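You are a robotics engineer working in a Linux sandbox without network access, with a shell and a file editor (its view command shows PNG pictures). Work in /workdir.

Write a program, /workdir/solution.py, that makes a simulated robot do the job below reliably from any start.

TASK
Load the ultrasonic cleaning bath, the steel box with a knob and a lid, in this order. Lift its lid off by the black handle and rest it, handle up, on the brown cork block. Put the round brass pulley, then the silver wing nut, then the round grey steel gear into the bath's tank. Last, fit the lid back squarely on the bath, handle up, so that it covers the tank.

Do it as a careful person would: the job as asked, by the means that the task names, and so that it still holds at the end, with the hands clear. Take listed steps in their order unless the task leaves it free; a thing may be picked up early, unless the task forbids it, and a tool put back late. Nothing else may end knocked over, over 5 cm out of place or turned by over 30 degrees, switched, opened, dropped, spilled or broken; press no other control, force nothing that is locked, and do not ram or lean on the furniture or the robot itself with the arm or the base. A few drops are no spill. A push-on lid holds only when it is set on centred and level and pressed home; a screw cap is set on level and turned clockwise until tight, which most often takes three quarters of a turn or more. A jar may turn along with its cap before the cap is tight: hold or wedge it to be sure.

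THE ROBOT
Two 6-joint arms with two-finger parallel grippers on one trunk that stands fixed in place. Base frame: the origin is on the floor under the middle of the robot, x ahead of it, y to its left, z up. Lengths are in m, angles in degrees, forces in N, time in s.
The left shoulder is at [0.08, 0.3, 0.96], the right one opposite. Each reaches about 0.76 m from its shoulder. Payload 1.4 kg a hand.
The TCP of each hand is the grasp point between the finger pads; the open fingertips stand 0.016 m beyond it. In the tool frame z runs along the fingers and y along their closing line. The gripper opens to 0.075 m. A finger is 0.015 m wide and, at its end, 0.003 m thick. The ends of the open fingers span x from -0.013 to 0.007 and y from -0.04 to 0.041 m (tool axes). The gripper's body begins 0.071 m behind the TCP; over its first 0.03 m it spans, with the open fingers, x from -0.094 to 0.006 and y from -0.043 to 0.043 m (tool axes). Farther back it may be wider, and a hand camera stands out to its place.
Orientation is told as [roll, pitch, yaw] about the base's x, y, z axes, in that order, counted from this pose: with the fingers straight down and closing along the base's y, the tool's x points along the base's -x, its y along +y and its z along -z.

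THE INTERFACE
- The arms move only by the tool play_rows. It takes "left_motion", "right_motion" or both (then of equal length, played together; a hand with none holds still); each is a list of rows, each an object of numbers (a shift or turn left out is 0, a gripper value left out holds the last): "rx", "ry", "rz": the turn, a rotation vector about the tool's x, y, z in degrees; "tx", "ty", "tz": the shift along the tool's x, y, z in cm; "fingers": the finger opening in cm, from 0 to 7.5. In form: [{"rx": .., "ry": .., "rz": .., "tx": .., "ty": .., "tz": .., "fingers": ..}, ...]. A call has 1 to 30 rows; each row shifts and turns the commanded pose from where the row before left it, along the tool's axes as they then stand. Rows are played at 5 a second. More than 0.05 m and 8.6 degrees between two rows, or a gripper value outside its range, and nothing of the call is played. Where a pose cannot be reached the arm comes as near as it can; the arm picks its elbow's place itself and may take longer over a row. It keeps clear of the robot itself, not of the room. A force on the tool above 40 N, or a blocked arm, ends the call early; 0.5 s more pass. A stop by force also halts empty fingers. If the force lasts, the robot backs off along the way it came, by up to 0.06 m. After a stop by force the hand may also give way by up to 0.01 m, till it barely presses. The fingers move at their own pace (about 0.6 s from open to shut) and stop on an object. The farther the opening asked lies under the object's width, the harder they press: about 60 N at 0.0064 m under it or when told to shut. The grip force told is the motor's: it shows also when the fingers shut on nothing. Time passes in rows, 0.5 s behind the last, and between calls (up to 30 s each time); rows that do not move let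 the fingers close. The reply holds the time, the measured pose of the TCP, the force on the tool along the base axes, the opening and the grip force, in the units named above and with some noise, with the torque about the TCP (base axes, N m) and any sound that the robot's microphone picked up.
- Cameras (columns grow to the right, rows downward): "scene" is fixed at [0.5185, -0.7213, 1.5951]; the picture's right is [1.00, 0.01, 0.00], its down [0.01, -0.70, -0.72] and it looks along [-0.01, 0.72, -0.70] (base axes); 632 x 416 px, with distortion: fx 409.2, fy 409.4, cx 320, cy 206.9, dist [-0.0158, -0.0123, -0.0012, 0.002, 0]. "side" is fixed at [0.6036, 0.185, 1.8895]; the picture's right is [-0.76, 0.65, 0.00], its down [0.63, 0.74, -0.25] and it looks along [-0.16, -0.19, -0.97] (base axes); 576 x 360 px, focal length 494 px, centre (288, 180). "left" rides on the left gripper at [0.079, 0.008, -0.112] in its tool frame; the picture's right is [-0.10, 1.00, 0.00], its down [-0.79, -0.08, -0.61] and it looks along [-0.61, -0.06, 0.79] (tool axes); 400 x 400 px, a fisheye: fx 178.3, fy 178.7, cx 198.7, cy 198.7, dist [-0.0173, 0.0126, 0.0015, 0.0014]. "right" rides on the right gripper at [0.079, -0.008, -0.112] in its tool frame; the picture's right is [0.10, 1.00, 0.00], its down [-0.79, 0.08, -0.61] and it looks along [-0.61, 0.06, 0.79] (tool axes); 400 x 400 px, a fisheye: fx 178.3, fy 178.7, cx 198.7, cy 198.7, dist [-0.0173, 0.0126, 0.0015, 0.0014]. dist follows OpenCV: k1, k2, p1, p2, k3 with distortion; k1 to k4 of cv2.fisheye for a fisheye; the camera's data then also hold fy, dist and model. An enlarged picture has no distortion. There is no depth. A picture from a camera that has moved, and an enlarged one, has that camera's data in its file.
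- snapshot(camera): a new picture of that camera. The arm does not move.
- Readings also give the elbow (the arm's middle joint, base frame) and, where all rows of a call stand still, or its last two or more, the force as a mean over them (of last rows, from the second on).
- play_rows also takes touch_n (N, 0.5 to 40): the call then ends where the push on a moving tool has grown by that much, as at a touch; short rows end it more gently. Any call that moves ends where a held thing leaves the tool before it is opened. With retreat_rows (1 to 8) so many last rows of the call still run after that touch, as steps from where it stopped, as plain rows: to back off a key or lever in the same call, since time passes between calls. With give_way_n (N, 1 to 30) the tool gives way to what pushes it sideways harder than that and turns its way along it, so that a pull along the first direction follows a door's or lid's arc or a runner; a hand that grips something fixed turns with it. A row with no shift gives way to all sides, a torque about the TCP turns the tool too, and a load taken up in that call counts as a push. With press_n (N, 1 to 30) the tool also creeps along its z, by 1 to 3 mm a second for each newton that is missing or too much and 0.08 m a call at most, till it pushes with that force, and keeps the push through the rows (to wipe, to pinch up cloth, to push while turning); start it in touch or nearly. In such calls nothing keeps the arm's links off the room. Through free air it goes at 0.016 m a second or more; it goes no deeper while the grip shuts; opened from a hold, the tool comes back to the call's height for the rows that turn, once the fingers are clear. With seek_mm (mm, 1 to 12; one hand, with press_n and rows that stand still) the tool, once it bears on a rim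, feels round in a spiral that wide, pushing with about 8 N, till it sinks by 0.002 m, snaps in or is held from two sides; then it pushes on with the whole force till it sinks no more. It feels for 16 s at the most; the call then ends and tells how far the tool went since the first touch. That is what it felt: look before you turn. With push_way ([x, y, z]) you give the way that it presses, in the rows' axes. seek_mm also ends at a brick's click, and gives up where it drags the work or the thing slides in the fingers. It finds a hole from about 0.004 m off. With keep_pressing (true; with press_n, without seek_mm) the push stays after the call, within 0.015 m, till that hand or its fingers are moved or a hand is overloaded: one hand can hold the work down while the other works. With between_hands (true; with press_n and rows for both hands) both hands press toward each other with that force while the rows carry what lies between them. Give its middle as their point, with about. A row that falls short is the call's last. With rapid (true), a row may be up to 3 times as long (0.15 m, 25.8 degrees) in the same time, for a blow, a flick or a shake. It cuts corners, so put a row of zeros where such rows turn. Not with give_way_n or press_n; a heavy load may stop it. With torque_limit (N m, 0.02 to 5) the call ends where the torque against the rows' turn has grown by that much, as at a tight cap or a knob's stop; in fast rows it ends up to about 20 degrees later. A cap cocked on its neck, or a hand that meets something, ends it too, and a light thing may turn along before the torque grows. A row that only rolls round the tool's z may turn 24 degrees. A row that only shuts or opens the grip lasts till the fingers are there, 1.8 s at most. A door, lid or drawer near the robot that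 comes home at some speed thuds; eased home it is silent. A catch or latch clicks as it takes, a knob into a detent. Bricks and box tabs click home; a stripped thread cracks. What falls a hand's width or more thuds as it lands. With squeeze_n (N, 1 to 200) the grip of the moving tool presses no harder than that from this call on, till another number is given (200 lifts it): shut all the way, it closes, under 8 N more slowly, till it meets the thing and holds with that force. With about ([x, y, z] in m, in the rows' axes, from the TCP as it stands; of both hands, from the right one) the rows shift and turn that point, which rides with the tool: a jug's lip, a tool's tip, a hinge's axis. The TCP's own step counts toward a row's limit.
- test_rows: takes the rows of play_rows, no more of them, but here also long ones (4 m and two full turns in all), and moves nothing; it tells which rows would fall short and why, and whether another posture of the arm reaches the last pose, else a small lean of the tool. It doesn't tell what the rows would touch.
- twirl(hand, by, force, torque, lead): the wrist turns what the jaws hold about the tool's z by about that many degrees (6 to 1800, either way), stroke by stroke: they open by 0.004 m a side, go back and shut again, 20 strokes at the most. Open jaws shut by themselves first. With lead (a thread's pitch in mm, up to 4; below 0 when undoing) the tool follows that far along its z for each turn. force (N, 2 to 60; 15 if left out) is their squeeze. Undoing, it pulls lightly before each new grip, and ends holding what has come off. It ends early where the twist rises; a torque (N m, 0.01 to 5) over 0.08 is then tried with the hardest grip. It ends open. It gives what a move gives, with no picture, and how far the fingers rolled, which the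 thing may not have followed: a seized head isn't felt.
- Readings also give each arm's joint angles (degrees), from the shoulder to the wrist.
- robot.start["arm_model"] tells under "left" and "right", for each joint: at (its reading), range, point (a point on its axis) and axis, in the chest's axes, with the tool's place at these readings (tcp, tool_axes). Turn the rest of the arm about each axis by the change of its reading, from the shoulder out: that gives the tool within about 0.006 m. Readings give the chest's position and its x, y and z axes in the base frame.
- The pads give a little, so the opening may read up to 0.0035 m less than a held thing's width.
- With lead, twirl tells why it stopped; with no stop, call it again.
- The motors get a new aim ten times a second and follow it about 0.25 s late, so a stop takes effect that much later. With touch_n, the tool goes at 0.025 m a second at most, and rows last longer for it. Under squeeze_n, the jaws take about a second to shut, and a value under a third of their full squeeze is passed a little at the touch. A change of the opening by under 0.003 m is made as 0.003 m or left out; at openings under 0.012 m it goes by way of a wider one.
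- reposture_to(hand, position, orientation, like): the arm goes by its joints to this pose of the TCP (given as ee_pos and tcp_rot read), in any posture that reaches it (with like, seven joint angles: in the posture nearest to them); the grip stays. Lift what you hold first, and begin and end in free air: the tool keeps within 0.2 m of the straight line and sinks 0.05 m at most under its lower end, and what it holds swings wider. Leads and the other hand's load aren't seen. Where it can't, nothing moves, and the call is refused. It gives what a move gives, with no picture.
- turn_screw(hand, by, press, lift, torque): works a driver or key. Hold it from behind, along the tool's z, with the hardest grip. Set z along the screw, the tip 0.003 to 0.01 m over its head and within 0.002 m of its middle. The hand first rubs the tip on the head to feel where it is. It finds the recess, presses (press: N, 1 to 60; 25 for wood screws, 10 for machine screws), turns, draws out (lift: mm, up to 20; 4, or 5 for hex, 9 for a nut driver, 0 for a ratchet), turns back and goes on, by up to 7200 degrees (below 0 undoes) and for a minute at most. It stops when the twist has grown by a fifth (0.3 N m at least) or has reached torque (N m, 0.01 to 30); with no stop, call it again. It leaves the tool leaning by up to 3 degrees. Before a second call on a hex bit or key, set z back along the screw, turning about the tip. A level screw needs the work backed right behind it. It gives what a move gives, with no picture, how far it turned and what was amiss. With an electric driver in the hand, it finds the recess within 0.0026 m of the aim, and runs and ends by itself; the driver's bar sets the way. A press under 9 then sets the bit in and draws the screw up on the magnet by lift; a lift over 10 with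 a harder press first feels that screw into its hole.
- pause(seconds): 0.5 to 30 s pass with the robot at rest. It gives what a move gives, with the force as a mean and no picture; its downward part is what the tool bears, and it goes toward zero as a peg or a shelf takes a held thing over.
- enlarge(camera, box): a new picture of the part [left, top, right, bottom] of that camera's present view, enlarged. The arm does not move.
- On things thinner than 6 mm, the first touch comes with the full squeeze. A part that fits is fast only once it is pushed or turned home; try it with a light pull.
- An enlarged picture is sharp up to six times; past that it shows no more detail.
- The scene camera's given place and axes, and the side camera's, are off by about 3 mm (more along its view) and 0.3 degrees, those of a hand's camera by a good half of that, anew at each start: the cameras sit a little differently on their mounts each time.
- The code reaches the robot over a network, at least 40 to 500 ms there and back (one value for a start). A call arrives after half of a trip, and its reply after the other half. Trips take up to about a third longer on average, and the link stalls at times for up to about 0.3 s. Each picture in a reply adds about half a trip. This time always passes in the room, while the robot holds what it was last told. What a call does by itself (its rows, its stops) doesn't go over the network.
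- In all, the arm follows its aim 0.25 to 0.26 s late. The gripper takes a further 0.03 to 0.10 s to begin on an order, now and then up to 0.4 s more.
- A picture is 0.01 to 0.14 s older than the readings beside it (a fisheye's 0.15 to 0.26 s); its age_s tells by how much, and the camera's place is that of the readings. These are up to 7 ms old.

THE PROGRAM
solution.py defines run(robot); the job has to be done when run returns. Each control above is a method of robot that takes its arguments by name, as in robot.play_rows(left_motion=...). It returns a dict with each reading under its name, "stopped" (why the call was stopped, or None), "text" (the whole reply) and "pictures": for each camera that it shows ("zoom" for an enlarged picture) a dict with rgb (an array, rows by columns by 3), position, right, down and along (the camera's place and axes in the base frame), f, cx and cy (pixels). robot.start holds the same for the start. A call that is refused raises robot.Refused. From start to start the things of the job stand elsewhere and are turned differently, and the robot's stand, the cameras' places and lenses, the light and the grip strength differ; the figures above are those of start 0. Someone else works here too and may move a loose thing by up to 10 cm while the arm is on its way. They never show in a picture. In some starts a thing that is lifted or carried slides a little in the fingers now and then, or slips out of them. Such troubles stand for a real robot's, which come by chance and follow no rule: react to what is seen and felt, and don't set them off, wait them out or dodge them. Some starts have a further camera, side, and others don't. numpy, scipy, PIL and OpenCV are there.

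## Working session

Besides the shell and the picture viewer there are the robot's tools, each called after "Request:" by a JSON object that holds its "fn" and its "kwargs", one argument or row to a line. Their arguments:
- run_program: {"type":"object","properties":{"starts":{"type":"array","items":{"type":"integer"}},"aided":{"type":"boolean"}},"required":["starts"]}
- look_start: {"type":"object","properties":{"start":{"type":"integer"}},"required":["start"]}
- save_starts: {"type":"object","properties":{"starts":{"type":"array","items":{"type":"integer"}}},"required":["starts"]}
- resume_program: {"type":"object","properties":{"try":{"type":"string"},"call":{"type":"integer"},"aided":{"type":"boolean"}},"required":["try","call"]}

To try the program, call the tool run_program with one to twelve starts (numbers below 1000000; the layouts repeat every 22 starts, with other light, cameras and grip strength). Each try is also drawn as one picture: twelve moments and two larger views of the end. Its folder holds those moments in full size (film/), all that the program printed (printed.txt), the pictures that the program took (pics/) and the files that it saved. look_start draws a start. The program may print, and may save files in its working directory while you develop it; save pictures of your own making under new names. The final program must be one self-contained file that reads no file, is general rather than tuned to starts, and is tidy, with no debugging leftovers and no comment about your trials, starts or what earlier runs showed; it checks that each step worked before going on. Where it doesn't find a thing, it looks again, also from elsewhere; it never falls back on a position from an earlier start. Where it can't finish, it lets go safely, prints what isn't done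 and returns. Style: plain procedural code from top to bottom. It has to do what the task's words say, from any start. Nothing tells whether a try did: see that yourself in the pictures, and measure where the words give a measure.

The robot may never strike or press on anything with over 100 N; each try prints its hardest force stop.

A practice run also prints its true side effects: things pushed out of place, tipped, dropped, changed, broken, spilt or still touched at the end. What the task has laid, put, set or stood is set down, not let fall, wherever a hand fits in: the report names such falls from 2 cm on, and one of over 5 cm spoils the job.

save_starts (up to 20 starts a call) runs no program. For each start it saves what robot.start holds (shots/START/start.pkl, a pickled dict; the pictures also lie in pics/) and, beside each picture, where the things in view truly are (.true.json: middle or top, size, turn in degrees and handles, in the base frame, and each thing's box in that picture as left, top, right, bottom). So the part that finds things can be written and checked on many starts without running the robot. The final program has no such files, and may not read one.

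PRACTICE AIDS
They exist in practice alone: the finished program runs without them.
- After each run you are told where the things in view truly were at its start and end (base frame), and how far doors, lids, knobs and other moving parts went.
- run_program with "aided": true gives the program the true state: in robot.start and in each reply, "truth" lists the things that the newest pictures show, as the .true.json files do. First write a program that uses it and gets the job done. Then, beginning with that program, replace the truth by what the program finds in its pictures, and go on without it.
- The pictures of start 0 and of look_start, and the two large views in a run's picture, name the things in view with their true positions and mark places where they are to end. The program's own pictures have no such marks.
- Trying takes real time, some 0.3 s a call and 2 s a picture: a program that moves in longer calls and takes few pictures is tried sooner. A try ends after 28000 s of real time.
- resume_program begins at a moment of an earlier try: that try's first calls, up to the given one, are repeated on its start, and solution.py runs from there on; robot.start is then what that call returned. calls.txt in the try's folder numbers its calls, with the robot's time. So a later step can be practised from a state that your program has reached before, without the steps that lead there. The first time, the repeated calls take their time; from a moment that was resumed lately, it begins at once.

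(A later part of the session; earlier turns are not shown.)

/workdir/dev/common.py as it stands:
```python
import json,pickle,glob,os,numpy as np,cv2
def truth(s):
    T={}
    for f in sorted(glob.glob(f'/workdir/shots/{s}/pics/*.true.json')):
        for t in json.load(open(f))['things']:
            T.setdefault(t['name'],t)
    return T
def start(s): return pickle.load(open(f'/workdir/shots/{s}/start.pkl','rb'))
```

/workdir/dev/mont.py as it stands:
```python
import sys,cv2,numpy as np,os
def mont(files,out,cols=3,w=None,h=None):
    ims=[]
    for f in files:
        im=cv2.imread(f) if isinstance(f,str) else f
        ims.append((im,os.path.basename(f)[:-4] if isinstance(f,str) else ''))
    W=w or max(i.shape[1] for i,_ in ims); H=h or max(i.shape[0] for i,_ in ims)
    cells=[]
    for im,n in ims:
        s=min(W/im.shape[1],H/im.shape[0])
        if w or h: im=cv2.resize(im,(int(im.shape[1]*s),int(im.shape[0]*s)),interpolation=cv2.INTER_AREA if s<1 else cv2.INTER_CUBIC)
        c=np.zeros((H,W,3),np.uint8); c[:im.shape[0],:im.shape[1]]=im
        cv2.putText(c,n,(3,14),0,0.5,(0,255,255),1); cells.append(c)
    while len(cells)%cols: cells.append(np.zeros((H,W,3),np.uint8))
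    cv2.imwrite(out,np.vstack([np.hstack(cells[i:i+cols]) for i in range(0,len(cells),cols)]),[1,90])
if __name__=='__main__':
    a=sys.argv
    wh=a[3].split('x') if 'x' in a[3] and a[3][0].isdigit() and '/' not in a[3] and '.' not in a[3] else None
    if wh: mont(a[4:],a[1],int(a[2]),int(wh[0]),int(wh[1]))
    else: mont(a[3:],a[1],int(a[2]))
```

```bash
cd /workdir && cat src/f_look.py src/g_plan.py src/h_find.py
```

```text
# ---------------------------------------------------------------- looking

def prepare(picture, arm=None):
    """A picture with its camera's true pose, and the pixels masked that its own hand or the lens's rim hides."""
    picture = dict(picture, position=np.array(picture['position']), hidden=np.zeros(picture['rgb'].shape[:2], bool),
                   axes=np.array([picture['right'], picture['down'], picture['along']]).T)
    if arm is not None:
        p, R = read_pose(arm)
        body = np.vstack([rectangle(0.052, 0.055, -0.05, 0.02) - 0.044 * X, circle(0.04, -0.14) - 0.044 * X])
        for points in (finger(opening(arm), 1), finger(opening(arm), -1), body):
            picture['hidden'] |= cover(picture, place(np.vstack([points + 0.002 * step for step in (X, -X, Y, -Y, Z)]), p, R))
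        if picture.get('model') == 'fisheye':
            rows, columns = np.indices(picture['hidden'].shape)
            picture['hidden'] |= np.hypot(columns - picture['cx'], rows - picture['cy']) > 0.475 * len(rows)
        picture['joints'] = read_joints(arm)
        arm['mount'] = R.T @ (picture['position'] - p), R.T @ picture['axes']
        picture['position'], picture['axes'] = camera_pose(arm, picture['joints'], arm['mount'], arm['error'])
    return picture


def snapshot(camera):
    return prepare(world['robot'].snapshot(camera=camera)['pictures'][camera], world['arms'].get(camera))


def enlarge(camera, points):
    """An enlarged picture of the space round these points, or None if the camera doesn't face it."""
    arm, frame = world['arms'].get(camera), prepare(world['robot'].start['pictures'][camera])
    if arm is not None:
        frame['position'], frame['axes'] = camera_pose(arm, read_joints(arm), arm['mount'], arm['error'])
    pixels, size = project(frame, points), frame['rgb'].shape[1::-1]
    low, high = np.clip(pixels.min(0), 0, size).astype(int), np.clip(pixels.max(0) + 1, 0, size).astype(int)
    if (high - low).min() < 10:
        return None
    return prepare(world['robot'].enlarge(camera=camera, box=np.r_[low, high].tolist())['pictures']['zoom'], arm)


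def around(pose, reach, rise=0.02):
    """Points that enclose the space within reach of a pose."""
    return np.vstack([circle(reach, z) for z in (-rise, rise)]) + pose[:3]


def fixed_pictures(points):
    pictures = [enlarge(camera, points) for camera in world['robot'].start['pictures'] if camera not in world['arms']]
    return [picture for picture in pictures if picture is not None]


def sight(arm, q, target):
    """For a hand camera at joints q: how far within its free view a target lies (radians), its distance, and how steeply it is seen."""
    p, R, _ = forward(arm, q)
    ray = target - p - R @ arm['mount'][0]
    distance = np.linalg.norm(ray, axis=-1)
    own = np.einsum('nji,nj->ni', R, ray) / distance[:, None]
    within = np.minimum(1.05 - np.arccos(np.clip(own @ arm['mount'][1][:, 2], -1, 1)), np.arctan2(own[:, 0], own[:, 2]) + 0.5)
    return within, distance, -ray[:, 2] / distance


def survey_postures(arm, target, count):
    """Postures as unlike each other as can be, from all of which the hand camera looks down at the target."""
    q = np.radians(RNG.uniform([-40, -40, 30, -60, 35, -100], [75, 70, 140, 80, 145, 100], (60000, 6)))
    within, distance, steepness = sight(arm, q, target)
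    q, rating = q[within > 0.25], (np.minimum(steepness, 0.6) - 2 * np.maximum(distance - 0.33, 0))[within > 0.25]
    q = q[np.argsort(-rating)[:4000]]
    q = q[clearance(arm, q, hand_balls(0.075), obstacles(BENCH + 0.05)) > 0.065][:250]
    chosen = list(q[:1])
    while 0 < len(chosen) < count:
        chosen.append(q[np.linalg.norm((q[:, None] - chosen) * [2, 1, 1, 1, 1, 0.5], axis=-1).min(1).argmax()])
    return sorted(chosen, key=lambda q: q[5])


def calibrate(arm, outline, pose):
    """Learn the errors of an arm's readings from its own camera, then tie the arm to a thing whose pose is known."""
    pictures = []
    for _ in range(3):
        for q in survey_postures(arm, pose[:3], 8):
            if travel(arm, q):
                pictures.append(snapshot(arm['name']))
        if len(pictures) < 5:
            continue
        arm['error'], matches = fit_arm_error(arm, pictures)
        for picture in pictures:
            picture['position'], picture['axes'] = camera_pose(arm, picture['joints'], arm['mount'], arm['error'])
        seen, score = fit_outline(pictures, outline, pose, [0.045, 0.045, 0.03, 0.06, 0, 0])
        arm['error'][0] -= arm['side'] * (pose[3] - seen[3])
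        arm['base'] = pose[:3] - turn(Z, pose[3] - seen[3]) @ (seen[:3] - arm['base'])
        arm['calibrated'] = matches > 150 and score > 0.15
        print('calib', arm['name'], matches, round(score, 2), (pose - seen)[:4] * [1000, 1000, 1000, 57.3], np.degrees(arm['error'][:6]))  # DEV
        if arm['calibrated']:
            break
    return arm['calibrated']


# ---------------------------------------------------------------- planning

def leaning(yaw, sideways, forwards):
    """Tool axes that close across the direction yaw, leaning sideways and forwards of straight down."""
    return turn(Z, yaw) @ turn(X, sideways) @ turn(Y, -forwards) @ DOWN


def plan_view(arm, target, distance):
    """Joints from which the hand camera looks steeply down at the target, past the bath; None if there are none."""
    balls, boxes, bath = hand_balls(opening(arm)), obstacles(BENCH + 0.025), [box_on(world['bath'], (0.135, 0.088), BENCH, BATH_TOP - 0.01)]

    def score(q, _):
        within, away, steepness = sight(arm, q, target)
        p, R, _ = forward(arm, q)
        ray = target + np.linspace(0.1, 1, 12)[:, None] * (p + R @ arm['mount'][0] - target)[:, None]
        blocked = gaps(ray, bath).min(-1) < 0 if gaps(target[None], bath)[0] > 0 else 0
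        return (steepness - 4 * np.abs(away - distance) + 5 * np.minimum(within - 0.25, 0) - blocked - 0.03 * np.abs(q - here).max(-1)
                + 30 * np.minimum(clearance(arm, q, balls, boxes) - 0.035, 0))

    here = true_joints(arm)
    q = optimise(score, LOWEST, HIGHEST, 6000)[0]
    return q if clearance(arm, q[None], balls, boxes)[0] > 0.02 and sight(arm, q[None], target)[0][0] > 0.1 else None


def carry_poses(source, target):
    """The lid's way, for many targets: up, across well above the bath, and down."""
    top = BATH_TOP + 0.035
    corners = np.stack([np.broadcast_to(source, target.shape)] * 2 + [target] * 2, -2)
    corners[..., 1:3, 2], corners[..., 1:3, 4:] = top, 0
    return np.concatenate([corners[..., :1, :], between(corners, 6)], -2)


def plan_lid(arm, source, support, spare):
    """A grip on the handle, and a pose for the lid on the support, that the arm can go between.

    spare is how far the lid may lie along and across the support from its middle; with none, it also lies square.
    """
    hand, boxes = hand_balls(LID_OPENING), obstacles(BENCH + 0.01, ('lid',))
    lid = rectangle(0.131, 0.084, 0, 0.015)
    plate = [((0, 0, -0.05), 0, (0.131, 0.084, 0.05))]

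    def unpack(x):
        sideways, forwards, back, along, across, yaw = x.T
        grip_R = leaning(np.pi * np.round(back), sideways, forwards)
        lower_corner = np.where(forwards[:, None] > 0, [0.004, 0, 0.016], [-0.012, 0, 0.016])
        grip_p = HANDLE_HEIGHT * Z - np.einsum('nij,nj->ni', grip_R, lower_corner) + 0.012 * leaning(np.pi * np.round(back), sideways, 0) @ Z
        yaw = source[3] + yaw
        yaw = yaw if any(spare) else support[3] + np.pi * np.round((yaw - support[3]) / np.pi)
        middle = support[:3] + np.c_[along * spare[0], across * spare[1], 0 * along] @ turn(Z, support[3]).T
        return grip_p, grip_R, np.c_[middle, yaw, 0 * yaw, 0 * yaw]

    def score(x, _):
        grip_p, grip_R, target = unpack(x)
        p, R = poses(carry_poses(source, target)[:, ::3])
        q = inverse(arm, p + np.einsum('nkij,nj->nki', R, grip_p), R @ grip_R[:, None])
        on_lid = (gaps(place(hand[:, :3], grip_p, grip_R), plate) - hand[:, 3]).min(-1)
        room = np.minimum(clearance(arm, q, hand, boxes).min(-1), np.minimum(q - LOWEST, HIGHEST - q).min((1, 2)) * 0.15)
        beside = gaps(place(lid, p[:, -1], R[:, -1]), boxes).min(-1) if any(spare) else 1
        edge = np.minimum(0.055 - np.abs(x[:, 3]) * spare[0], 0.031 - np.abs(x[:, 4]) * spare[1])
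        least = np.minimum(np.minimum(room, 3 * on_lid + 0.01), np.minimum(beside, edge))
        off_middle = np.linalg.norm(x[:, 3:5] * spare, axis=1)
        return (np.minimum(least, 0.015) + 0.1 * (np.minimum(room, 0.025) + 3 * on_lid - off_middle)
                - 0.0005 * np.abs(target[:, 3] - source[3]) - 0.003 * np.abs(x[:, 0]))

    best, rating = optimise(score, [-1.1, -0.6, -0.49, -1, -1, -2.2], [1.1, 0.85, 1.49, 1, 1, 2.2], 5000, 300, 12)
    grip_p, grip_R, target = unpack(best[None])
    print('  lid plan', arm['name'], round(rating * 1000, 1), np.degrees(best[[0, 1, 5]]), best[3:5] * spare * 1000)  # DEV
    return ((grip_p[0], grip_R[0]), target[0]) if rating > 0 else None


def plan_pick(arm, name, pose):
    """The tool's pose with the open fingertips on the bench either side of a part; None if the arm can't get there."""
    width, round_part = pick_opening(name), PARTS[name][0] == PARTS[name][1]
    hand = hand_balls(width)
    tips, body = hand[hand[:, 2] > -0.025], hand[hand[:, 2] <= -0.025]
    low, high = obstacles(BENCH - 0.1, (name,)), obstacles(BENCH, (name,))

    def unpack(x):
        R = leaning(pose[3] + x[:, 0], x[:, 1], x[:, 2])
        p = pose[:3] - np.einsum('nij,nj->ni', R, np.c_[-0.004 + 0.008 * x[:, 2], 0 * x[:, 2], 0 * x[:, 2] + 0.016])
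        p[:, 2] += BENCH - place(tips[:, :3], p, R)[..., 2].min(-1)
        return p, R

    def score(x, _):
        p, R = unpack(x)
        q = inverse(arm, p[:, None] + np.outer([-0.01, 0.045], Z), R[:, None])
        least = np.minimum(clearance(arm, q[:, 0], tips, low) + 0.006, clearance(arm, q, body, high).min(-1) + 0.005)
        askew = 0 if round_part else np.abs(np.sin(x[:, 0]))
        bend = np.minimum(q[:, 1, 2], 1.0)
        return (np.minimum(least, 0.02) - 0.1 * np.maximum(askew - 0.3, 0) - 0.01 * askew - 0.02 * np.abs(x[:, 1]) + 0.004 * bend
                - 0.004 * np.abs(x[:, 2] - 0.15) - 0.002)

    lean = 0.12 if round_part else 0.5
    best, rating = optimise(score, [-np.pi, -lean, -0.5], [np.pi, lean, 0.85], 4000, 300)
    p, R = unpack(best[None])
    print('  pick plan', arm['name'], round(rating * 1000, 1), np.degrees(best))  # DEV
    return (p[0], R[0]) if rating > 0 else None


def pick_opening(name):
    return PARTS[name][1] + 0.02


def tank_walls():
    bath = world['bath']
    return ([box_on(bath, (0.014, 0.088), BENCH, BATH_TOP, (0.121 * end, 0, 0)) for end in (1, -1)]
            + [box_on(bath, (0.135, 0.014), BENCH, BATH_TOP, (0, 0.074 * side, 0)) for side in (1, -1)]
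            + [box_on(bath, (0.135, 0.088), BENCH, TANK_FLOOR - 0.007)])


def plan_tank(arm, name, held):
    """Joint waypoints that lower a part, held at this point of the tool, to the tank's floor; and where it ends."""
    bath, size = world['bath'], PARTS[name]
    balls = np.vstack([hand_balls(size[1] + 0.006), np.c_[circle(size[0] / 2 - 0.008, 0, 8) + held, np.full(9, 0.008)]])
    boxes = tank_walls() + obstacles(BENCH + 0.025, ('bath', *PARTS))[2:5]
    rest = TANK_FLOOR + size[2] / 2
    others = np.array([(9, 9, 9), *world['loaded']])

    def way(x, heights):
        """x: yaw, two leans and place at the bottom, the height left to sink, and how the first five differ at the top."""
        bottom = np.c_[x[:, :5], rest + x[:, 5]]
        top = np.c_[x[:, :5] + x[:, 6:], np.full(len(x), BATH_TOP + 0.03)]
        pose = bottom[:, None] + np.array(heights)[:, None] ** [2, 2, 2, 2, 2, 1] * (top - bottom)[:, None]
        R = leaning(bath[3] + pose[..., 0], pose[..., 1], pose[..., 2])
        middle = pose[..., 3:] @ turn(Z, bath[3]).T + bath[:3] * [1, 1, 0]
        return inverse(arm, middle - R @ held, R), middle[:, 0]

    def score(x, heights):
        q, middle = way(x, heights)
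        room = clearance(arm, q, balls, boxes)
        apart = np.linalg.norm(middle[:, None, :2] - others[:, :2], axis=-1).min(-1)
        sink = 0.1 * x[:, 5] + 0.4 * np.maximum(x[:, 5] - 0.012, 0)
        return np.minimum(room.min(-1), 0.012) + 0.1 * np.minimum(room, 0.025).mean(-1) - sink + 0.08 * np.minimum(apart, 0.04)

    reach = np.array([np.pi, 0.8, 0.9, 0.085, 0.04, 0.02, 0.4, 0.6, 0.6, 0.06, 0.06])
    middle = np.array([0, 0, 0.1, 0, 0, 0.022, 0, 0, 0, 0, 0])
    plans = []
    for yaw in np.arange(4) * np.pi / 2:
        middle[0], reach[0] = yaw, np.pi / 4
        bottom, rating = optimise(lambda x, _: score(np.c_[x, np.zeros((len(x), 5))], [0]), (middle - reach)[:6], (middle + reach)[:6], 4000, 400, 12)
        if rating > -0.015:
            near = np.array([0.1, 0.1, 0.1, 0.008, 0.008, 0.004, *reach[6:]])
            guess = np.r_[bottom, np.zeros(5)]
            plans.append(optimise(lambda x, _: score(x, [0, 0.15, 0.35, 0.65, 1]), guess - near, guess + near, 800, 200, 14))
    if not plans:
        return None
    best = max(plans, key=lambda plan: plan[1])[0]
    q, end = way(best[None], np.linspace(1, 0, 13))
    room = clearance(arm, q[0], balls, boxes)
    print('  tank plan', arm['name'], np.array([p[1] for p in plans]) * 1000, np.degrees(best[:3]), best[3:6] * 1000, (room[::2] * 1000).round())  # DEV
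    return (q[0], way(best[None], [0])[1][0]) if room.min() > 0.002 else None


# ---------------------------------------------------------------- finding things

def look_at(arm, target, distance):
    """Bring the hand camera over a target; False if it can't get there."""
    q = plan_view(arm, target, distance)
    return q is not None and travel(arm, q)


def hide_bath(picture):
    outline = place(rectangle(0.138, 0.094, 0, 0.02), *poses(world['bath'] * [1, 1, 0, 1, 0, 0]))
    picture['hidden'] = picture['hidden'] | cover(picture, np.vstack([outline + BENCH * Z, outline + BATH_TOP * Z]))
    return picture


def find_closed_bath():
    """The lid's pose on the bath, from the fixed camera that shows it best; that camera is the reference from then on."""
    fits = {camera: fit_outline([snapshot(camera)], LID, [0.52, 0, BATH_TOP + LID_THICKNESS, 0, 0, 0], [0.28, 0.42, 0, 1.7, 0, 0], first=50000)
            for camera in world['fixed']}
    world['reference'] = max(fits, key=lambda camera: fits[camera][1])
    lid, score = fits[world['reference']]
    return lid if score > 0.25 else None


def refit(outline, pose, reach=0.02):
    """A flat thing's pose near a guess, from an enlarged picture of the reference camera, and how clearly it shows."""
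    picture = enlarge(world['reference'], around(pose, 0.16 + reach))
    return fit_outline([picture], outline, pose, [reach, reach, 0, 4 * reach, 0, 0], first=6000)


def find_block(arm):
    """The pose of the block's top: roughly from the fixed cameras, else by looking round the bath; then from right above."""
    bath, guesses = world['bath'], []
    for picture in fixed_pictures(around(bath + [0, 0.25, BLOCK_TOP - BATH_TOP, 0, 0, 0], 0.28)):
        guesses.append(fit_outline([hide_bath(picture)], BLOCK, [bath[0] - 0.04, bath[1] + 0.28, BLOCK_TOP, 0, 0, 0],
                                   [0.15, 0.2, 0, 1.7, 0, 0], WARM, first=15000))
    print('  block guesses', [(g[:2] * 1000, round(s, 2)) for g, s in guesses])  # DEV
    spots = [guess[:3] for guess, score in sorted(guesses, key=lambda fit: -fit[1]) if score > 0.4]
    for spot in spots[:1] + [np.r_[bath[:2] + shift, BLOCK_TOP] for shift in ((-0.05, 0.26), (0, 0.4), (-0.15, 0.1), (-0.05, -0.26))]:
        if not look_at(arm, spot, 0.24):
            continue
        block, score = fit_outline([hide_bath(snapshot(arm['name']))], BLOCK, np.r_[spot, 0, 0, 0], [0.15, 0.15, 0, 1.7, 0, 0], WARM, first=15000)
        print('  block', block[:4] * [1000, 1000, 1000, 57.3], round(score, 2))  # DEV
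        if score > 0.45:
            return block
    return None


def find_lid(arm):
    """The lid's pose as the arm's own camera sees it: near its last place, or wherever a fixed camera finds it."""
    for attempt in range(3):
        lid = world['lid']
        if attempt:
            fits = [fit_outline([snapshot(camera)], LID, np.r_[lid[:2], 0.88, 0, 0, 0], [0.25, 0.35, 0.1, 1.7, 0.2, 0.2], first=100000)
                    for camera in world['fixed']]
            lid = max(fits, key=lambda fit: fit[1])[0]
        if not look_at(arm, lid[:3], 0.26):
            continue
        picture = snapshot(arm['name'])
        lid, score = fit_outline([picture], LID, lid * [1, 1, 1, 1, 0, 0], [0.11, 0.11, 0, 0.6, 0, 0], first=10000)
        free, free_score = fit_outline([picture], LID, lid, [0.03, 0.03, 0.03, 0.1, 0.35, 0.35], first=10000)
        print('  lid', lid[:4] * [1000, 1000, 1000, 57.3], round(score, 2), (free - lid) * [1000, 1000, 1000, 57.3, 57.3, 57.3], round(free_score, 2))  # DEV
        if free_score > 0.25:
            world['lid'] = free if np.abs(free[4:]).max() > 0.07 and free_score > score + 0.05 else lid
            return world['lid']
    return None


def patches(picture, middle, reach):
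    """The small things that stand out from the green mat round a point, as seen from above in millimetres."""
    steps = np.arange(-reach, reach, 0.001)
    ground = np.stack([*np.meshgrid(middle[0] + steps, middle[1] + steps), np.full((len(steps),) * 2, middle[2])], -1)
    pixels = project(picture, ground)
    blur = max(0.5, 0.0004 * picture['f'] / np.linalg.norm(picture['position'] - middle))
    stark, warm = (sample(shade(picture, tint, blur), pixels) for tint in (NOT_GREEN, X - Z))
    mask = np.uint8(stark > np.nanpercentile(stark, 35) + 0.7) if np.isfinite(stark).any() else np.zeros(stark.shape, np.uint8)
    mask = cv2.morphologyEx(mask, cv2.MORPH_CLOSE, cv2.getStructuringElement(cv2.MORPH_ELLIPSE, (5, 5)))
    found = []
    for contour in cv2.findContours(mask, cv2.RETR_EXTERNAL, cv2.CHAIN_APPROX_NONE)[0]:
        inside = cv2.drawContours(np.zeros_like(mask), [contour], 0, 1, -1) > 0
        if 40 < inside.sum() < 2200:
            rows, columns = np.nonzero(inside)
            axes = np.linalg.eigh(np.cov(columns, rows))[1]
            width, length = np.ptp(np.c_[columns, rows] @ axes, axis=0) + 1
            box = cv2.minAreaRect(contour)[1]
            found.append({'pose': np.r_[ground[rows, columns].mean(0), np.arctan2(axes[1, 1], axes[0, 1]), 0, 0], 'length': length, 'width': width,
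                          'fill': cv2.contourArea(cv2.convexHull(contour)) / max(box[0] * box[1], 1), 'area': inside.sum(), 'warm': np.nanmedian(warm[inside])})
    return found


def unlikeness(name, patch):
    """How much a patch differs from the part: under 1 for a good likeness."""
    length, width, area, warm = {'brass pulley': (35, 34, 930, 0.75), 'wing nut': (37, 13, 230, 0.05), 'steel gear': (38, 37, 1030, 0.05)}[name]
    square = 0 if name == 'wing nut' else max(patch['fill'] - 0.83, 0) / 0.06
    return np.linalg.norm([np.log(patch['length'] / length) / 0.35, np.log(patch['width'] / width) / 0.45, np.log(patch['area'] / area) / 0.9,
                           (patch['warm'] - warm) / 0.35, square])


def likeliest(name, pictures, middle, reach):
    """The patches that might be the part, best first."""
    found = [patch for picture in pictures if picture is not None for patch in patches(hide_bath(picture), middle, reach)]
    return sorted((patch for patch in found if unlikeness(name, patch) < 2.2), key=lambda patch: unlikeness(name, patch))


def bench_spots():
    """Middles of the stretches of bench along the bath's front, nearest to its right first."""
    return [np.r_[world['bath'][:2] + shift, BENCH + 0.008] for shift in ((-0.02, -0.26), (-0.12, -0.1), (0, -0.45), (-0.12, 0.15), (-0.02, 0.35))]


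def survey_parts():
    """Note where the fixed cameras show the parts that are still to be loaded."""
    middle = bench_spots()[0]
    pictures = fixed_pictures(around(middle, 0.3))
    for name in world['waiting']:
        found = likeliest(name, pictures, middle, 0.3)
        world.pop(name, None)
        if found:
            world[name] = found[0]['pose']
        print('  survey', name, [(p['pose'][:2] * 1000, round(unlikeness(name, p), 1)) for p in found[:3]])  # DEV


def find_part(arm, name):
    """The part's pose from right above, and the camera's place; None if it isn't seen at its noted place nor along the bench."""
    for spot in ([world[name][:3]] if name in world else []) + bench_spots():
        if not look_at(arm, spot, 0.2):
            continue
        for patch in likeliest(name, [snapshot(arm['name'])], spot, 0.18)[:2]:
            middle = patch['pose'][:3]
            if sight(arm, true_joints(arm)[None], middle)[2][0] < 0.9 and not look_at(arm, middle, 0.2):
                continue
            picture = enlarge(arm['name'], around(middle, 0.035, 0.01))
            found = likeliest(name, [picture], middle, 0.04)
            print('  close', name, [(p['pose'][:4] * [1000, 1000, 1000, 57.3], p['length'].round(), p['width'].round(), p['area'], round(p['warm'], 2), round(p['fill'], 2), round(unlikeness(name, p), 1)) for p in found[:1]])  # DEV
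            if found and unlikeness(name, found[0]) < 1.3:
                world[name] = found[0]['pose']
                return picture['position']
    return None


def cross_rays(pose, cameras, points):
    """The pose, shifted to where a ray from afar and a surer one from nearby meet, at about its own height."""
    weights, total = [np.outer(Z, Z) / 0.003 ** 2], Z * pose[2] / 0.003 ** 2
    for camera, point, spread in zip(cameras, points, (0.002, 0.0007)):
        ray = (point - camera) / np.linalg.norm(point - camera)
        weights.append((np.eye(3) - np.outer(ray, ray)) / spread ** 2)
        total = total + weights[-1] @ point
    return np.r_[np.linalg.solve(sum(weights), total), pose[3:]]
```

```bash
cd /workdir && cat src/i_job.py dev/devtail.py dev/lib.py dev/build.py
```

```text
# ---------------------------------------------------------------- handling the lid

def line_to(arm, p, R, count=4):
    """Joint waypoints for a straight run of the hand to a pose."""
    start, start_R = hand_pose(arm)
    share = np.linspace(0, 1, count + 1)[1:, None]
    twist = Rotation.from_matrix(R @ start_R.T).as_rotvec()
    return inverse(arm, start + share * (p - start), Rotation.from_rotvec(share * twist).as_matrix() @ start_R)


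def go_straight(arm, p, R, tolerance=0.002):
    waypoints = line_to(arm, p, R)
    return follow(arm, waypoints, 0.015) and settle(arm, waypoints[-1], tolerance)


def stand_off(R):
    """The way to back off from the handle: within the fingers' plane, between upward and along the fingers."""
    way = Z - R[:, 1] * R[2, 1] - R[:, 2]
    return way / np.linalg.norm(way)


def hand_on(lid, grip):
    p, R = poses(lid)
    return p + R @ grip[0], R @ grip[1]


def holds_handle(arm):
    return 0.004 < opening(arm) < 0.014


def grasp_lid(arm, grip):
    """Close the hand on the handle. Returns the grip as it came out, or None."""
    lid = world['lid']
    p, R = hand_on(lid, grip)
    set_fingers(arm, LID_OPENING)
    near = inverse(arm, p + 0.055 * stand_off(R), R)
    if not (travel(arm, near) and settle(arm, near, 0.003)):
        return None
    picture = snapshot(arm['name'])
    seen, score = fit_outline([picture], LID, lid, [0.015, 0.015, 0, 0.06, 0, 0], coarse=0.006)
    handle, handle_score = fit_outline([picture], HANDLE, seen, [0.008, 0.008, 0, 0, 0, 0], coarse=0.004)
    print('  near lid', (seen - lid)[:4] * [1000, 1000, 1000, 57.3], round(score, 2), (handle - lid)[:2] * 1000, round(handle_score, 2))  # DEV
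    if handle_score < 0.2:
        return None
    across = R[:, 1] * ((handle - lid)[:3] @ R[:, 1])
    lid, p = lid + np.r_[across, 0, 0, 0], p + across
    if go_straight(arm, p + 0.02 * stand_off(R), R) and go_straight(arm, p, R, 0.0015):
        set_fingers(arm, 0)
        print('  grip', opening(arm), (hand_pose(arm)[0] - p) @ R * 1000)  # DEV
        if holds_handle(arm):
            (hand_p, hand_R), (lid_p, lid_R) = hand_pose(arm), poses(lid)
            hand_p = hand_p - R[:, 1] * ((hand_p - p) @ R[:, 1])
            return lid_R.T @ (hand_p - lid_p), lid_R.T @ hand_R
    release_lid(arm)
    return None


def release_lid(arm):
    set_fingers(arm, LID_OPENING)
    p, R = hand_pose(arm)
    go_straight(arm, p + 0.055 * stand_off(R), R, 0.006)


def carry_lid(arm, grip, target):
    """Carry the gripped lid over and rest it at the target. False if it leaves the hand or meets nothing there."""
    way = carry_poses(world['lid'], target[None])[0]
    lifted, above = way[6], way[12]
    for stage in (way[1:7], way[7:13], np.linspace(above, target + [0, 0, 0.012, 0, 0, 0], 6)[1:]):
        q = inverse(arm, *hand_on(stage, grip))
        follow(arm, q, 0.025)
        settle(arm, q[-1], 0.004, tries=4)
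        world['lid'] = stage[-1]
        print('  carry', opening(arm), round(miss(arm, q[-1]) * 1000, 1))  # DEV
        watch('carry', stage[-1], arm)  # DEV
        if not holds_handle(arm):
            return False
    settle(arm, q[-1], 0.002)
    follow(arm, [inverse(arm, *hand_on(target, grip))], 0.005)
    world['lid'] = target
    return touch_down(arm, 0.02)


def move_lid(arm, support, spare):
    """Take the lid from where it lies and rest it on the support."""
    plan = plan_lid(arm, world['lid'], support, spare)
    if plan is None:
        return False
    grip = grasp_lid(arm, plan[0])
    if grip is None:
        return False
    rested = carry_lid(arm, grip, plan[1])
    release_lid(arm)
    return rested


def lid_onto_block(arm):
    block = None
    for _ in range(4):
        if world['lid'][2] > BLOCK_TOP + 0.05:
            block = find_block(arm)
        if block is None:
            return False
        watch('block', block, arm)  # DEV
        move_lid(arm, block + [0, 0, LID_THICKNESS, 0, 0, 0], (0.04, 0.015))
        lid = find_lid(arm)
        watch('found', world['lid'], arm)  # DEV
        if lid is None:
            return False
        if abs(lid[2] - BLOCK_TOP) < 0.012 and not lid[4:].any():
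            return True
    return False


def lid_onto_bath(arm):
    for _ in range(4):
        if find_lid(arm) is None:
            return False
        watch('found', world['lid'], arm)  # DEV
        seat = world['bath'] + np.r_[world['lid offset'], LID_THICKNESS, 0, 0, 0]
        move_lid(arm, seat, (0, 0))
        park(arm)
        lid, score = refit(LID, seat, 0.03)
        print('  seat', (lid - seat)[:4] * [1000, 1000, 1000, 57.3], round(score, 2))  # DEV
        if score > 0.25 and np.linalg.norm((lid - seat)[:2]) < 0.007 and abs(lid[3] - seat[3]) < 0.05:
            return True
    return False


# ---------------------------------------------------------------- handling the parts

def holds_part(arm):
    return opening(arm) > 0.0012


def pick(arm, name):
    """Find a part and lift it. Returns where it is in the tool's axes, or None."""
    above = find_part(arm, name)
    plan = None if above is None else plan_pick(arm, name, world[name])
    if plan is None:
        return None
    (p, R), part = plan, world[name]
    set_fingers(arm, pick_opening(name))
    near = inverse(arm, p + 0.045 * Z, R)
    if not (travel(arm, near, 0.025) and settle(arm, near, 0.003)):
        return None
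    picture = enlarge(arm['name'], around(part, 0.03, 0.015))
    found = [] if picture is None else patches(picture, part[:3], 0.05)
    found = [patch for patch in found if patch['area'] > 150 and np.linalg.norm((patch['pose'] - part)[:2]) < 0.015]
    print('  near', [((q['pose'] - part)[:2] * 1000, q['area']) for q in found])  # DEV
    watch('near', part, arm, name)  # DEV
    if not found:
        return None
    seen = cross_rays(part, (above, picture['position']), (part[:3], max(found, key=lambda patch: patch['area'])['pose'][:3]))
    print('  crossed', (seen - part)[:3] * 1000)  # DEV
    p = p + (seen - part)[:3]
    go_straight(arm, p + 0.025 * Z, R)
    go_straight(arm, p + 0.004 * Z, R, 0.0015)
    touch_down(arm, 0.015)
    low_p, low_R = hand_pose(arm)
    held = low_R.T @ (np.r_[seen[:2], low_p[2] - p[2] + seen[2]] - low_p) * [1, 0, 1]
    set_fingers(arm, 0)
    print('  grip', opening(arm), (low_p - p) * 1000, held * 1000)  # DEV
    if not holds_part(arm):
        set_fingers(arm, pick_opening(name))
    go_straight(arm, p + 0.05 * Z, R, 0.006)
    watch('lifted', part, arm, name, held)  # DEV
    if not holds_part(arm) or opening(arm) > pick_opening(name) - 0.004:
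        return None
    del world[name]
    return held


def lower_into_tank(arm, name, held):
    """Carry a part to the tank's floor and let go there. False if it left the hand before."""
    plan = plan_tank(arm, name, held)
    if plan is None:
        return False
    way, end = plan
    if not travel(arm, way[0], 0.025, np.r_[held, 0.02][None], 0.035):
        return False
    settle(arm, way[0], 0.003)
    for k in (4, 7, 10, 12):
        watch('tank', np.r_[end, 0, 0, 0], arm, name, held)  # DEV
        if not holds_part(arm):
            break
        follow(arm, way[max(0, k - 3):k + 1] if k < 12 else way[11:], 0.012)
        settle(arm, way[k], 0.003, tries=3)
        print('  down', k, round(miss(arm, way[k]) * 1000, 1), opening(arm), world['reading'][arm['name'] + '_contact_force'])  # DEV
    watch('bottom', np.r_[end, 0, 0, 0], arm, name, held)  # DEV
    placed = holds_part(arm)
    set_fingers(arm, opening(arm) + 0.008)
    for k in (9, 5, 0):
        follow(arm, way[k:k + 4][::-1], 0.015)
        settle(arm, way[k], 0.004, tries=2)
    if placed:
        world['loaded'].append(end)
    return placed


def load(name):
    for _ in range(4):
        survey_parts()
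        arm = world['arms']['right' if world['bath'][1] < 0.15 or world['bath'][0] < 0.45 else 'left']
        if not (arm['calibrated'] or calibrate(arm, RIM, world['bath'])):
            return False
        held = pick(arm, name)
        if held is not None and lower_into_tank(arm, name, held):
            world['waiting'].remove(name)
            look_at(arm, world['loaded'][-1], 0.25); snapshot(arm['name']); enlarge(arm['name'], around(world['bath'] - [0, 0, 0.1, 0, 0, 0], 0.11))  # DEV
            watch('in', np.r_[world['loaded'][-1], 0, 0, 0], arm, name)  # DEV
            park(arm)
            return True
        park(arm)
    return False


# ---------------------------------------------------------------- the job

def run(robot):
    world.clear()
    world.update(robot=robot, reading=robot.start, arms={}, loaded=[], waiting=list(PARTS))
    world['log'] = []  # DEV
    for name, side in (('left', 1), ('right', -1)):
        arm = {'name': name, 'side': side, 'base': np.array([0.06, 0.3 * side, 0.96]), 'error': ERROR_MEAN, 'heading': np.zeros(6), 'calibrated': False}
        world['arms'][name], arm['aim'] = arm, read_joints(arm)
        prepare(robot.start['pictures'][name], arm)
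    world['fixed'] = [camera for camera in robot.start['pictures'] if camera not in world['arms']]
    left = world['arms']['left']

    world['bath'] = world['lid'] = find_closed_bath()
    for arm in world['arms'].values():
        park(arm)
    world['bath'] = world['lid'] = closed = refit(LID, world['lid'])[0]
    watch('closed', closed, left)  # DEV
    if not (calibrate(left, LID, closed) and lid_onto_block(left)):
        return print('FAIL lid to block')
    park(left)
    world['bath'], score = refit(RIM, closed - [0, 0, LID_THICKNESS, 0, 0, 0], 0.03)
    world['lid offset'] = (closed - world['bath'])[:2] / 2
    print('rim', (closed - world['bath'])[:4] * [1000, 1000, 1000, 57.3], round(score, 2))  # DEV
    for name in PARTS:
        print(name)  # DEV
        if not load(name):
            print('FAIL', name)
    print('lid back')  # DEV
    if not lid_onto_bath(left):
        print('FAIL lid to bath')
    park(left)
import pickle as _pk, builtins as _b, time as _time
np.set_printoptions(linewidth=220,suppress=True,precision=1,legacy='1.25')
_L=open('dev.txt','w'); _P=[]; _SEEN={}
def print(*a):
    t=' '.join(map(str,a)); _L.write('[%d %.0f] '%(_N[0],world.get('reading',{}).get('time_s',0))+t+'\n'); _L.flush()
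    if t.startswith(('FAIL','STOP','Not done','SOUND','REACH','Done')): _b.print(t[:200])
_N=[0]
class _Robot:
    def __init__(s,r):
        s.r=r; s.start=r.start; s.Refused=r.Refused
        if world.get('noside'): r.start['pictures'].pop('side',None)
    def __getattr__(s,n):
        def f(**k):
            _N[0]+=1; r=getattr(s.r,n)(**k)
            for key in r:
                if 'sound' in key: print('SOUND',r[key])
                if 'reach' in key: print('REACH',key,r[key])
            for t in r.get('truth') or []:
                if t['name'] in ('bath lid','sanding block','ultrasonic bath',*PARTS):
                    o=_SEEN.get(t['name']); _SEEN[t['name']]=t
                    if o and t['name'] in ('sanding block','ultrasonic bath',*PARTS) and o['centre'][2]<0.8+0.1*(t['name'][0]=='u') and np.linalg.norm(np.subtract(o['centre'],t['centre'])[:2])>0.002 and abs(t['centre'][2]-o['centre'][2])<0.008: print('MOVED',t['name'],o['centre'],t['centre'],o['yaw'],t['yaw'])
            return r
        return f
_prepare=prepare
def prepare(picture,arm=None):
    p=_prepare(picture,arm); return p
_snapshot,_enlarge=snapshot,enlarge
def _keep(p,camera):
    if p is not None: _P.append(dict(p,call=_N[0],camera=camera,jpg=cv2.imencode('.png',p['rgb'])[1],rgb=None,hidden=np.packbits(p['hidden']),things={k:v.copy() for k,v in world.items() if isinstance(v,np.ndarray)},truth=dict(_SEEN)))
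    return p
def snapshot(camera): return _keep(_snapshot(camera),camera)
def enlarge(camera,points): return _keep(_enlarge(camera,points),camera)
def watch(tag,pose,arm,name=None,held=None):
    if 'truth' not in world['robot'].start: return
    if tag in ('carry','lifted','bottom'): _keep(_snapshot(arm['name']),arm['name'])
    name=name or ('sanding block' if tag=='block' else 'bath lid'); t=_SEEN.get(name)
    if t is None: return
    if held is not None: p,R=hand_pose(arm); pose=np.r_[p+R@held,0,0,0]
    c=np.array(t['centre'])-[0,0,{'bath lid':0.013,'sanding block':-0.015}.get(name,0)]
    print('    TRUE',tag,(c-pose[:3])*1000,'yaw %.0f'%((t['yaw']-np.degrees(pose[3])+90)%180-90),'tilt',t['tilt'],'z',t['centre'][2])
_run=run
def run(robot):
    t=_time.process_time()
    try: _run(_Robot(robot))
    finally:
        print('cpu',round(_time.process_time()-t),'drift',[np.degrees(a['aim']-read_joints(a)) for a in world['arms'].values()])
        _pk.dump(_P,open('pics.pkl','wb'))
import sys,pickle,time,glob,json; sys.path.insert(0,'/workdir/dev')
from common import *
from mont import mont
for f in sorted(glob.glob('/workdir/src/[a-w]_*.py')): exec(compile(open(f).read(),f,'exec'))
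np.set_printoptions(linewidth=220,suppress=True,precision=1)
def prep(pic):
    return dict(pic,position=np.array(pic['position']),axes=np.array([pic['right'],pic['down'],pic['along']]).T,hidden=np.zeros(pic['rgb'].shape[:2],bool))
def draw(pic,pts,col=(0,0,255),im=None,k=1):
    if im is None: im=cv2.resize(pic['rgb'][:,:,::-1],None,fx=k,fy=k,interpolation=cv2.INTER_CUBIC)
    for u,v in (project(pic,pts)+0.5)*k-0.5: cv2.circle(im,(int(round(u)),int(round(v))),1,col,-1)
    return im
def pics(run):
    if not str(run).startswith('runs') : run=sorted(glob.glob(f'/workdir/runs/{run}*'))[-1]
    P=pickle.load(open(run+'/pics.pkl','rb'))
    for p in P:
        p['rgb']=cv2.imdecode(p['jpg'],1); h,w=p['rgb'].shape[:2]; p['hidden']=np.unpackbits(p['hidden'])[:h*w].reshape(h,w)>0
    return P
def label(im,t):
    im=np.ascontiguousarray(im); cv2.putText(im,str(t),(4,14),0,0.5,(0,255,255),1); return im
def sheet(P,cols=4,w=400,h=400,lid=False,out='/workdir/dev/o.jpg'):
    ims=[]
    for p in P:
        im=p['rgb'][:,:,::-1].copy()
        if lid and 'lid' in p['things']: draw(p,place(LID[:,:3],*poses(p['things']['lid'])),im=im)
        ims.append(label(im,f"{p['call']} {p['camera']}"))
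    mont(ims,out,cols,w,h)
import sys,glob,re
src=''.join(open(f).read() for f in sorted(glob.glob('/workdir/src/[a-w]_*.py')))
if sys.argv[1:]==['final']:
    src=''.join(l for l in src.splitlines(True) if not l.rstrip().endswith('# DEV'))
else:
    for f in sys.argv[1:]: src+='\n\n'+open(f).read()
open('/workdir/solution.py','w').write(src); print(len(src.splitlines()),'lines')
```

```bash
cd /workdir && ls runs/ && cat runs/010*/dev.txt | cut -c1-220 && ls runs/010*/ && cat dev/t_plan.py
```

```text
004_start0
005_start3
006_start3
007_start1
007_start3
007_start4
008_start0
008_start2
009_start0
010_start3
[5 12]     TRUE closed [-2.9  3.2  0. ] yaw 0 tilt 0 z 0.976
[23 56] calib left 540 0.34 [28.  -3.5 -0.4 -0.1] [ 0.1 -0.4  0.4  5.5 -0.5  2.7]
[25 56]   block guesses [(array([490.7, 191.4]), 0.28), (array([500.3, 188.4]), 0.5)]
[27 64]   block [494.9 181.8 810.  -79.6] 0.54
[27 64]     TRUE block [0.1 6.2 0. ] yaw 1 tilt 0 z 0.795
[27 64]   lid plan left 14.0 [ 6.2 48.7 92.4] [-12.    2.6]
[33 81]   near lid [  9.8 -11.7   0.    0.1] 0.23 [ 9.8 -7.7] 0.4
[41 98]   grip 0.0073 [ 0.2 -0.9 -0.2]
[43 102] STOP stopped in row 6 (left hand): the force on the tool passed its limit at 40 N (the readings are from after the stop); the commanded pose is now the measured one
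[43 102]   carry 0.0073 24.3
[44 102]     TRUE carry [-19.9   8.2 -32. ] yaw 0 tilt 0 z 0.976
[47 115]   carry 0.0073 4.0
[48 115]     TRUE carry [-3.3  5.9 -4. ] yaw 1 tilt 2 z 1.004
[50 121]   carry 0.0073 1.9
[51 121]     TRUE carry [ 1.7  4.9 -3. ] yaw -0 tilt 1 z 0.835
[54 129]   touch True 0.02 [ 5.6 -1.1 -1.9] [-2.4, 1.9, 6.5]
[59 141]   lid [510.7 193.1 813.    2.6] 0.46 [-0.1 -0.4  0.8 -0.1 -0.7  0.2] 0.46
[59 141]     TRUE found [-1.7  3.9 -0. ] yaw 0 tilt 0 z 0.826
[61 147] rim [-12.7  -2.8   3.   -0.1] 0.63
[61 147] brass pulley
[63 147]   survey brass pulley [(array([ 556.3, -380.1]), 0.9), (array([ 544.9, -376.9]), 1.1), (array([ 823.1, -490.3]), 1.5)]
[63 147]   survey wing nut [(array([ 494. , -280.6]), 0.9), (array([ 250.3, -146. ]), 1.2), (array([ 489. , -278.4]), 1.9)]
[63 147]   survey steel gear [(array([ 487.6, -379.3]), 0.2), (array([ 475.5, -376.5]), 0.7), (array([ 544.9, -376.9]), 1.0)]
[81 197] calib right 520 0.43 [11.6  2.4  8.3  1.3] [ 1.3 -0.4  0.8  1.6  1.3  1.2]
[84 205]   close brass pulley [(array([ 558.1, -380.9,  788. ,  139.3]), 37.0, 37.0, 1041, 0.55, 0.8, 0.6)]
[84 205]   pick plan right 21.9 [-160.3    0.     9.4]
[87 213]   near [(array([3.2, 2.7]), 1248)]
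[87 213]     TRUE near [-6.1  2.9  2. ] yaw 73 tilt 0 z 0.79
[87 213]   crossed [1.6 2.8 2. ]
[99 237]   touch True 0.02 [ 0.3  0.9 -2.8] [1.1, 0.1, 6.4]
[101 241]   grip 0.0323 [-0.1  1.1  1.9] [-4.2 -0.   9.3]
[104 246]     TRUE lifted [-8.6  1.6 -2.9] yaw 32 tilt 1 z 0.838
[104 246]   tank plan right [15.7 14.2 16.5 -5.5] [179.   -3.9  13. ] [61.9  5.3  4.4] [38. 28. 26. 20. 14. 13. 12.]
[106 257]     TRUE tank [-4.8 -2.5 -2.3] yaw -32 tilt 31 z 0.989
[108 263]   down 4 1.9 0.0323 [-6.5, -2.5, -3.7]
[108 263]     TRUE tank [-5.4 -2.1 -2.4] yaw -35 tilt 16 z 0.951
[109 266]   down 7 2.2 0.0323 [-6.2, -3.4, -2.5]
[109 266]     TRUE tank [-5.7 -2.1 -2. ] yaw -36 tilt 9 z 0.921
[111 271]   down 10 1.6 0.0323 [7.8, 2.4, 0.0]
[111 271]     TRUE tank [-7.6 -3.4 -4.9] yaw -36 tilt 5 z 0.888
[112 273]   down 12 2.6 0.0323 [7.7, 2.6, 0.6]
[113 273]     TRUE bottom [-5.  -2.3 -2.7] yaw -36 tilt 5 z 0.871
[125 297]     TRUE in [ -7.   -2.7 -24.9] yaw -36 tilt 0 z 0.85
[127 307] wing nut
[129 307]   survey wing nut [(array([ 494. , -280.6]), 0.9), (array([ 250. , -146.1]), 1.5), (array([328.4, -18.2]), 1.8)]
[129 307]   survey steel gear [(array([ 487.9, -378.9]), 0.2), (array([ 475.5, -376.4]), 0.7), (array([ 799.4, -125.5]), 1.1)]
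[132 314]   close wing nut [(array([ 497.7, -280.5,  788. ,  170.3]), 40.0, 13.0, 195, 0.02, 0.63, 0.3)]
[132 314]   pick plan right 22.0 [-180.    -0.     8.5]
[135 321]   near [(array([ 5.4, -0.4]), 229)]
[135 321]     TRUE near [-4.7  0.5  2. ] yaw -1 tilt 0 z 0.79
[135 321]   crossed [ 2.5 -0.2  3.6]
[143 337]   touch True 0.02 [-0.3  1.5 -4.1] [2.1, 0.0, 7.4]
[145 340] MOVED wing nut [0.493, -0.28, 0.79] [0.493, -0.278, 0.79] -11.0 -11.0
[145 341]   grip 0.0116 [-0.4  1.9  1. ] [-4.6 -0.   9.2]
[148 346]     TRUE lifted [-7.8  3.7 -3.4] yaw -11 tilt 0 z 0.839
[148 346]   tank plan right [15.5 13.5 16.1 -2.4] [180.3 -20.6  -0.2] [15.6 26.9  8.5] [38. 34. 26. 16. 15. 13. 12.]
[151 358]     TRUE tank [-3.3 -2.9 -2.2] yaw -84 tilt 42 z 0.99
[153 365]   down 4 0.8 0.0116 [3.4, 1.8, 2.7]
[153 365]     TRUE tank [-3.8 -2.  -2. ] yaw 88 tilt 28 z 0.95
[154 368]   down 7 1.5 0.0116 [-6.5, -4.7, -2.2]
[154 368]     TRUE tank [-4.1 -2.7 -1.7] yaw 87 tilt 24 z 0.924
[158 377]   down 10 2.0 0.0116 [-6.7, -4.2, -1.3]
[158 377]     TRUE tank [-5.6 -3.2 -2.5] yaw 86 tilt 24 z 0.895
[161 383]   down 12 2.2 0.0116 [-6.5, -4.3, -1.2]
[162 383]     TRUE bottom [-3.9 -3.4 -2.7] yaw 86 tilt 23 z 0.874
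[169 398]     TRUE in [ 17.5  -9.1 -32. ] yaw -90 tilt 90 z 0.846
[171 409] steel gear
[173 409]   survey steel gear [(array([ 488.2, -378.8]), 0.2), (array([ 475.4, -376.6]), 0.7), (array([ 249.3, -145.7]), 1.5)]
[176 415]   close steel gear [(array([ 489.9, -378.8,  788. ,   91.7]), 40.0, 40.0, 1126, 0.1, 0.79, 0.3)]
[176 415]   pick plan right 22.0 [-159.3   -0.     8.6]
[180 423]   near [(array([-0.3, -4.1]), 1225)]
[180 423]     TRUE near [-5.9  0.8  1. ] yaw 11 tilt 0 z 0.789
[180 423]   crossed [-1.  -2.1  2.6]
[184 432]   touch True 0.02 [ 0.9  0.5 -3.5] [2.8, -0.7, 8.2]
[186 436]   grip 0.0366 [0.6 1.2 2.6] [-4.7 -0.   9.2]
[189 441]     TRUE lifted [-6.8  2.5 -5.3] yaw -77 tilt 1 z 0.836
[189 441]   tank plan right [13.3 12.8 13.2 -9.1] [  1.8  -1.6 -22.5] [-30.   -2.4   8. ] [26. 20. 15. 10. 10.  9. 10.]
[191 451]     TRUE tank [-3.3  0.4 -3.1] yaw -70 tilt 37 z 0.987
[192 456]   down 4 2.7 0.0366 [-6.5, -2.5, -3.1]
[192 456]     TRUE tank [-5.   2.9 -3.4] yaw -84 tilt 31 z 0.949
[193 459]   down 7 2.0 0.0366 [-8.3, -2.4, -3.1]
[193 459]     TRUE tank [-7.4  1.8 -5.2] yaw 86 tilt 30 z 0.917
[194 462]   down 10 1.1 0.0366 [-9.5, -2.2, -1.9]
[194 462]     TRUE tank [-7.1  1.9 -5. ] yaw 81 tilt 31 z 0.89
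[197 468]   down 12 1.8 0.0366 [-3.0, -0.3, -1.0]
[198 468]     TRUE bottom [-5.7  1.2 -4.4] yaw 80 tilt 31 z 0.874
[207 487]     TRUE in [ -6.1   6.4 -28. ] yaw 82 tilt 0 z 0.849
[208 495] lid back
[210 500]   lid [509.2 190.4 813.    1.9] 0.45 [ 0.2 -0.1  0.8 -0.1  0.1  0.6] 0.45
[210 500]     TRUE found [-0.2  6.6 -0. ] yaw 1 tilt 0 z 0.826
[210 500]   lid plan left 14.7 [  7.5  48.7 -75.5] [-0. -0.]
[213 508]   near lid [3.6 1.9 0.  1. ] 0.28 [-3.8  1.3] 0.34
[218 518]   grip 0.0073 [-0.3  0.1  1.2]
[220 524]   carry 0.0073 1.6
[221 524]     TRUE carry [-3.2  4.6 -3. ] yaw 0 tilt 1 z 1.005
[225 538] STOP stopped in row 3 (left hand): the force on the tool passed its limit at 40 N (the readings are from after the stop); the commanded pose is now the measured one
[225 538]   carry 0.0073 26.6
[226 538]     TRUE carry [-19.3  10.8 -29. ] yaw -0 tilt 1 z 0.979
[228 543]   carry 0.0073 3.0
[229 543]     TRUE carry [-6.3  6.8 -6. ] yaw -0 tilt 3 z 0.982
[239 564]   touch True 0.025 [ 0.3  0.5 -7.1] [6.3, -2.0, 5.1]
[246 582]   seat [-3.2  6.   0.   0.5] 0.48
[246 582] cpu 21 drift [array([ 1.2, -0.3, -1.4,  1.6,  2.8,  0.6]), array([-0.9, -0.2,  0.3, -0.2, -0.6, -0.9])]
calls.txt
dev.txt
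film
film.png
pics
pics.pkl
printed.txt
solution.py
exec(open('/workdir/dev/lib.py').read())
def setup(s):
    T=truth(s); st=start(s); world.clear(); world.update(reading=st,arms={},loaded=[])
    for name,side in (('left',1),('right',-1)):
        arm=world['arms'][name]=dict(name=name,side=side,base=np.array([0.06,0.3*side,0.96]),error=ERROR_MEAN.copy(),heading=np.zeros(6),calibrated=True)
        prepare(st['pictures'][name],arm)
    P=lambda n,z:np.r_[T[n]['centre'][:2],z,np.radians(T[n]['yaw']),0,0]
    world['bath']=P('ultrasonic bath',0.96); world['lid']=P('bath lid',0.963); world['block']=P('sanding block',0.81)
    for n in PARTS: world[n]=P(n,0.79)
if __name__=='__main__':
  for s in map(int,sys.argv[2:]):
    setup(s); L,R=world['arms']['left'],world['arms']['right']; print(s); t=time.time()
    if sys.argv[1]=='lid':
        g,tg=plan_lid(L,world['lid'],world['block']+[0,0,0.003,0,0,0],(0.04,0.015))
        plan_lid(L,tg,world['lid'],(0,0))
    if sys.argv[1]=='pick':
        del world['lid']
        for n in PARTS:
            for a in ((R,L) if world['bath'][1]>0.15 else (R,)): plan_pick(a,n,world[n])
    if sys.argv[1]=='tank':
        del world['lid']
        for n in PARTS:
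            pl=plan_tank(R,n,np.array([0.0,0,0.008])) or plan_tank(L,n,np.array([0.0,0,0.008]))
            world['loaded'].append(pl[1])
    print('  %.1fs'%(time.time()-t),flush=True)
```

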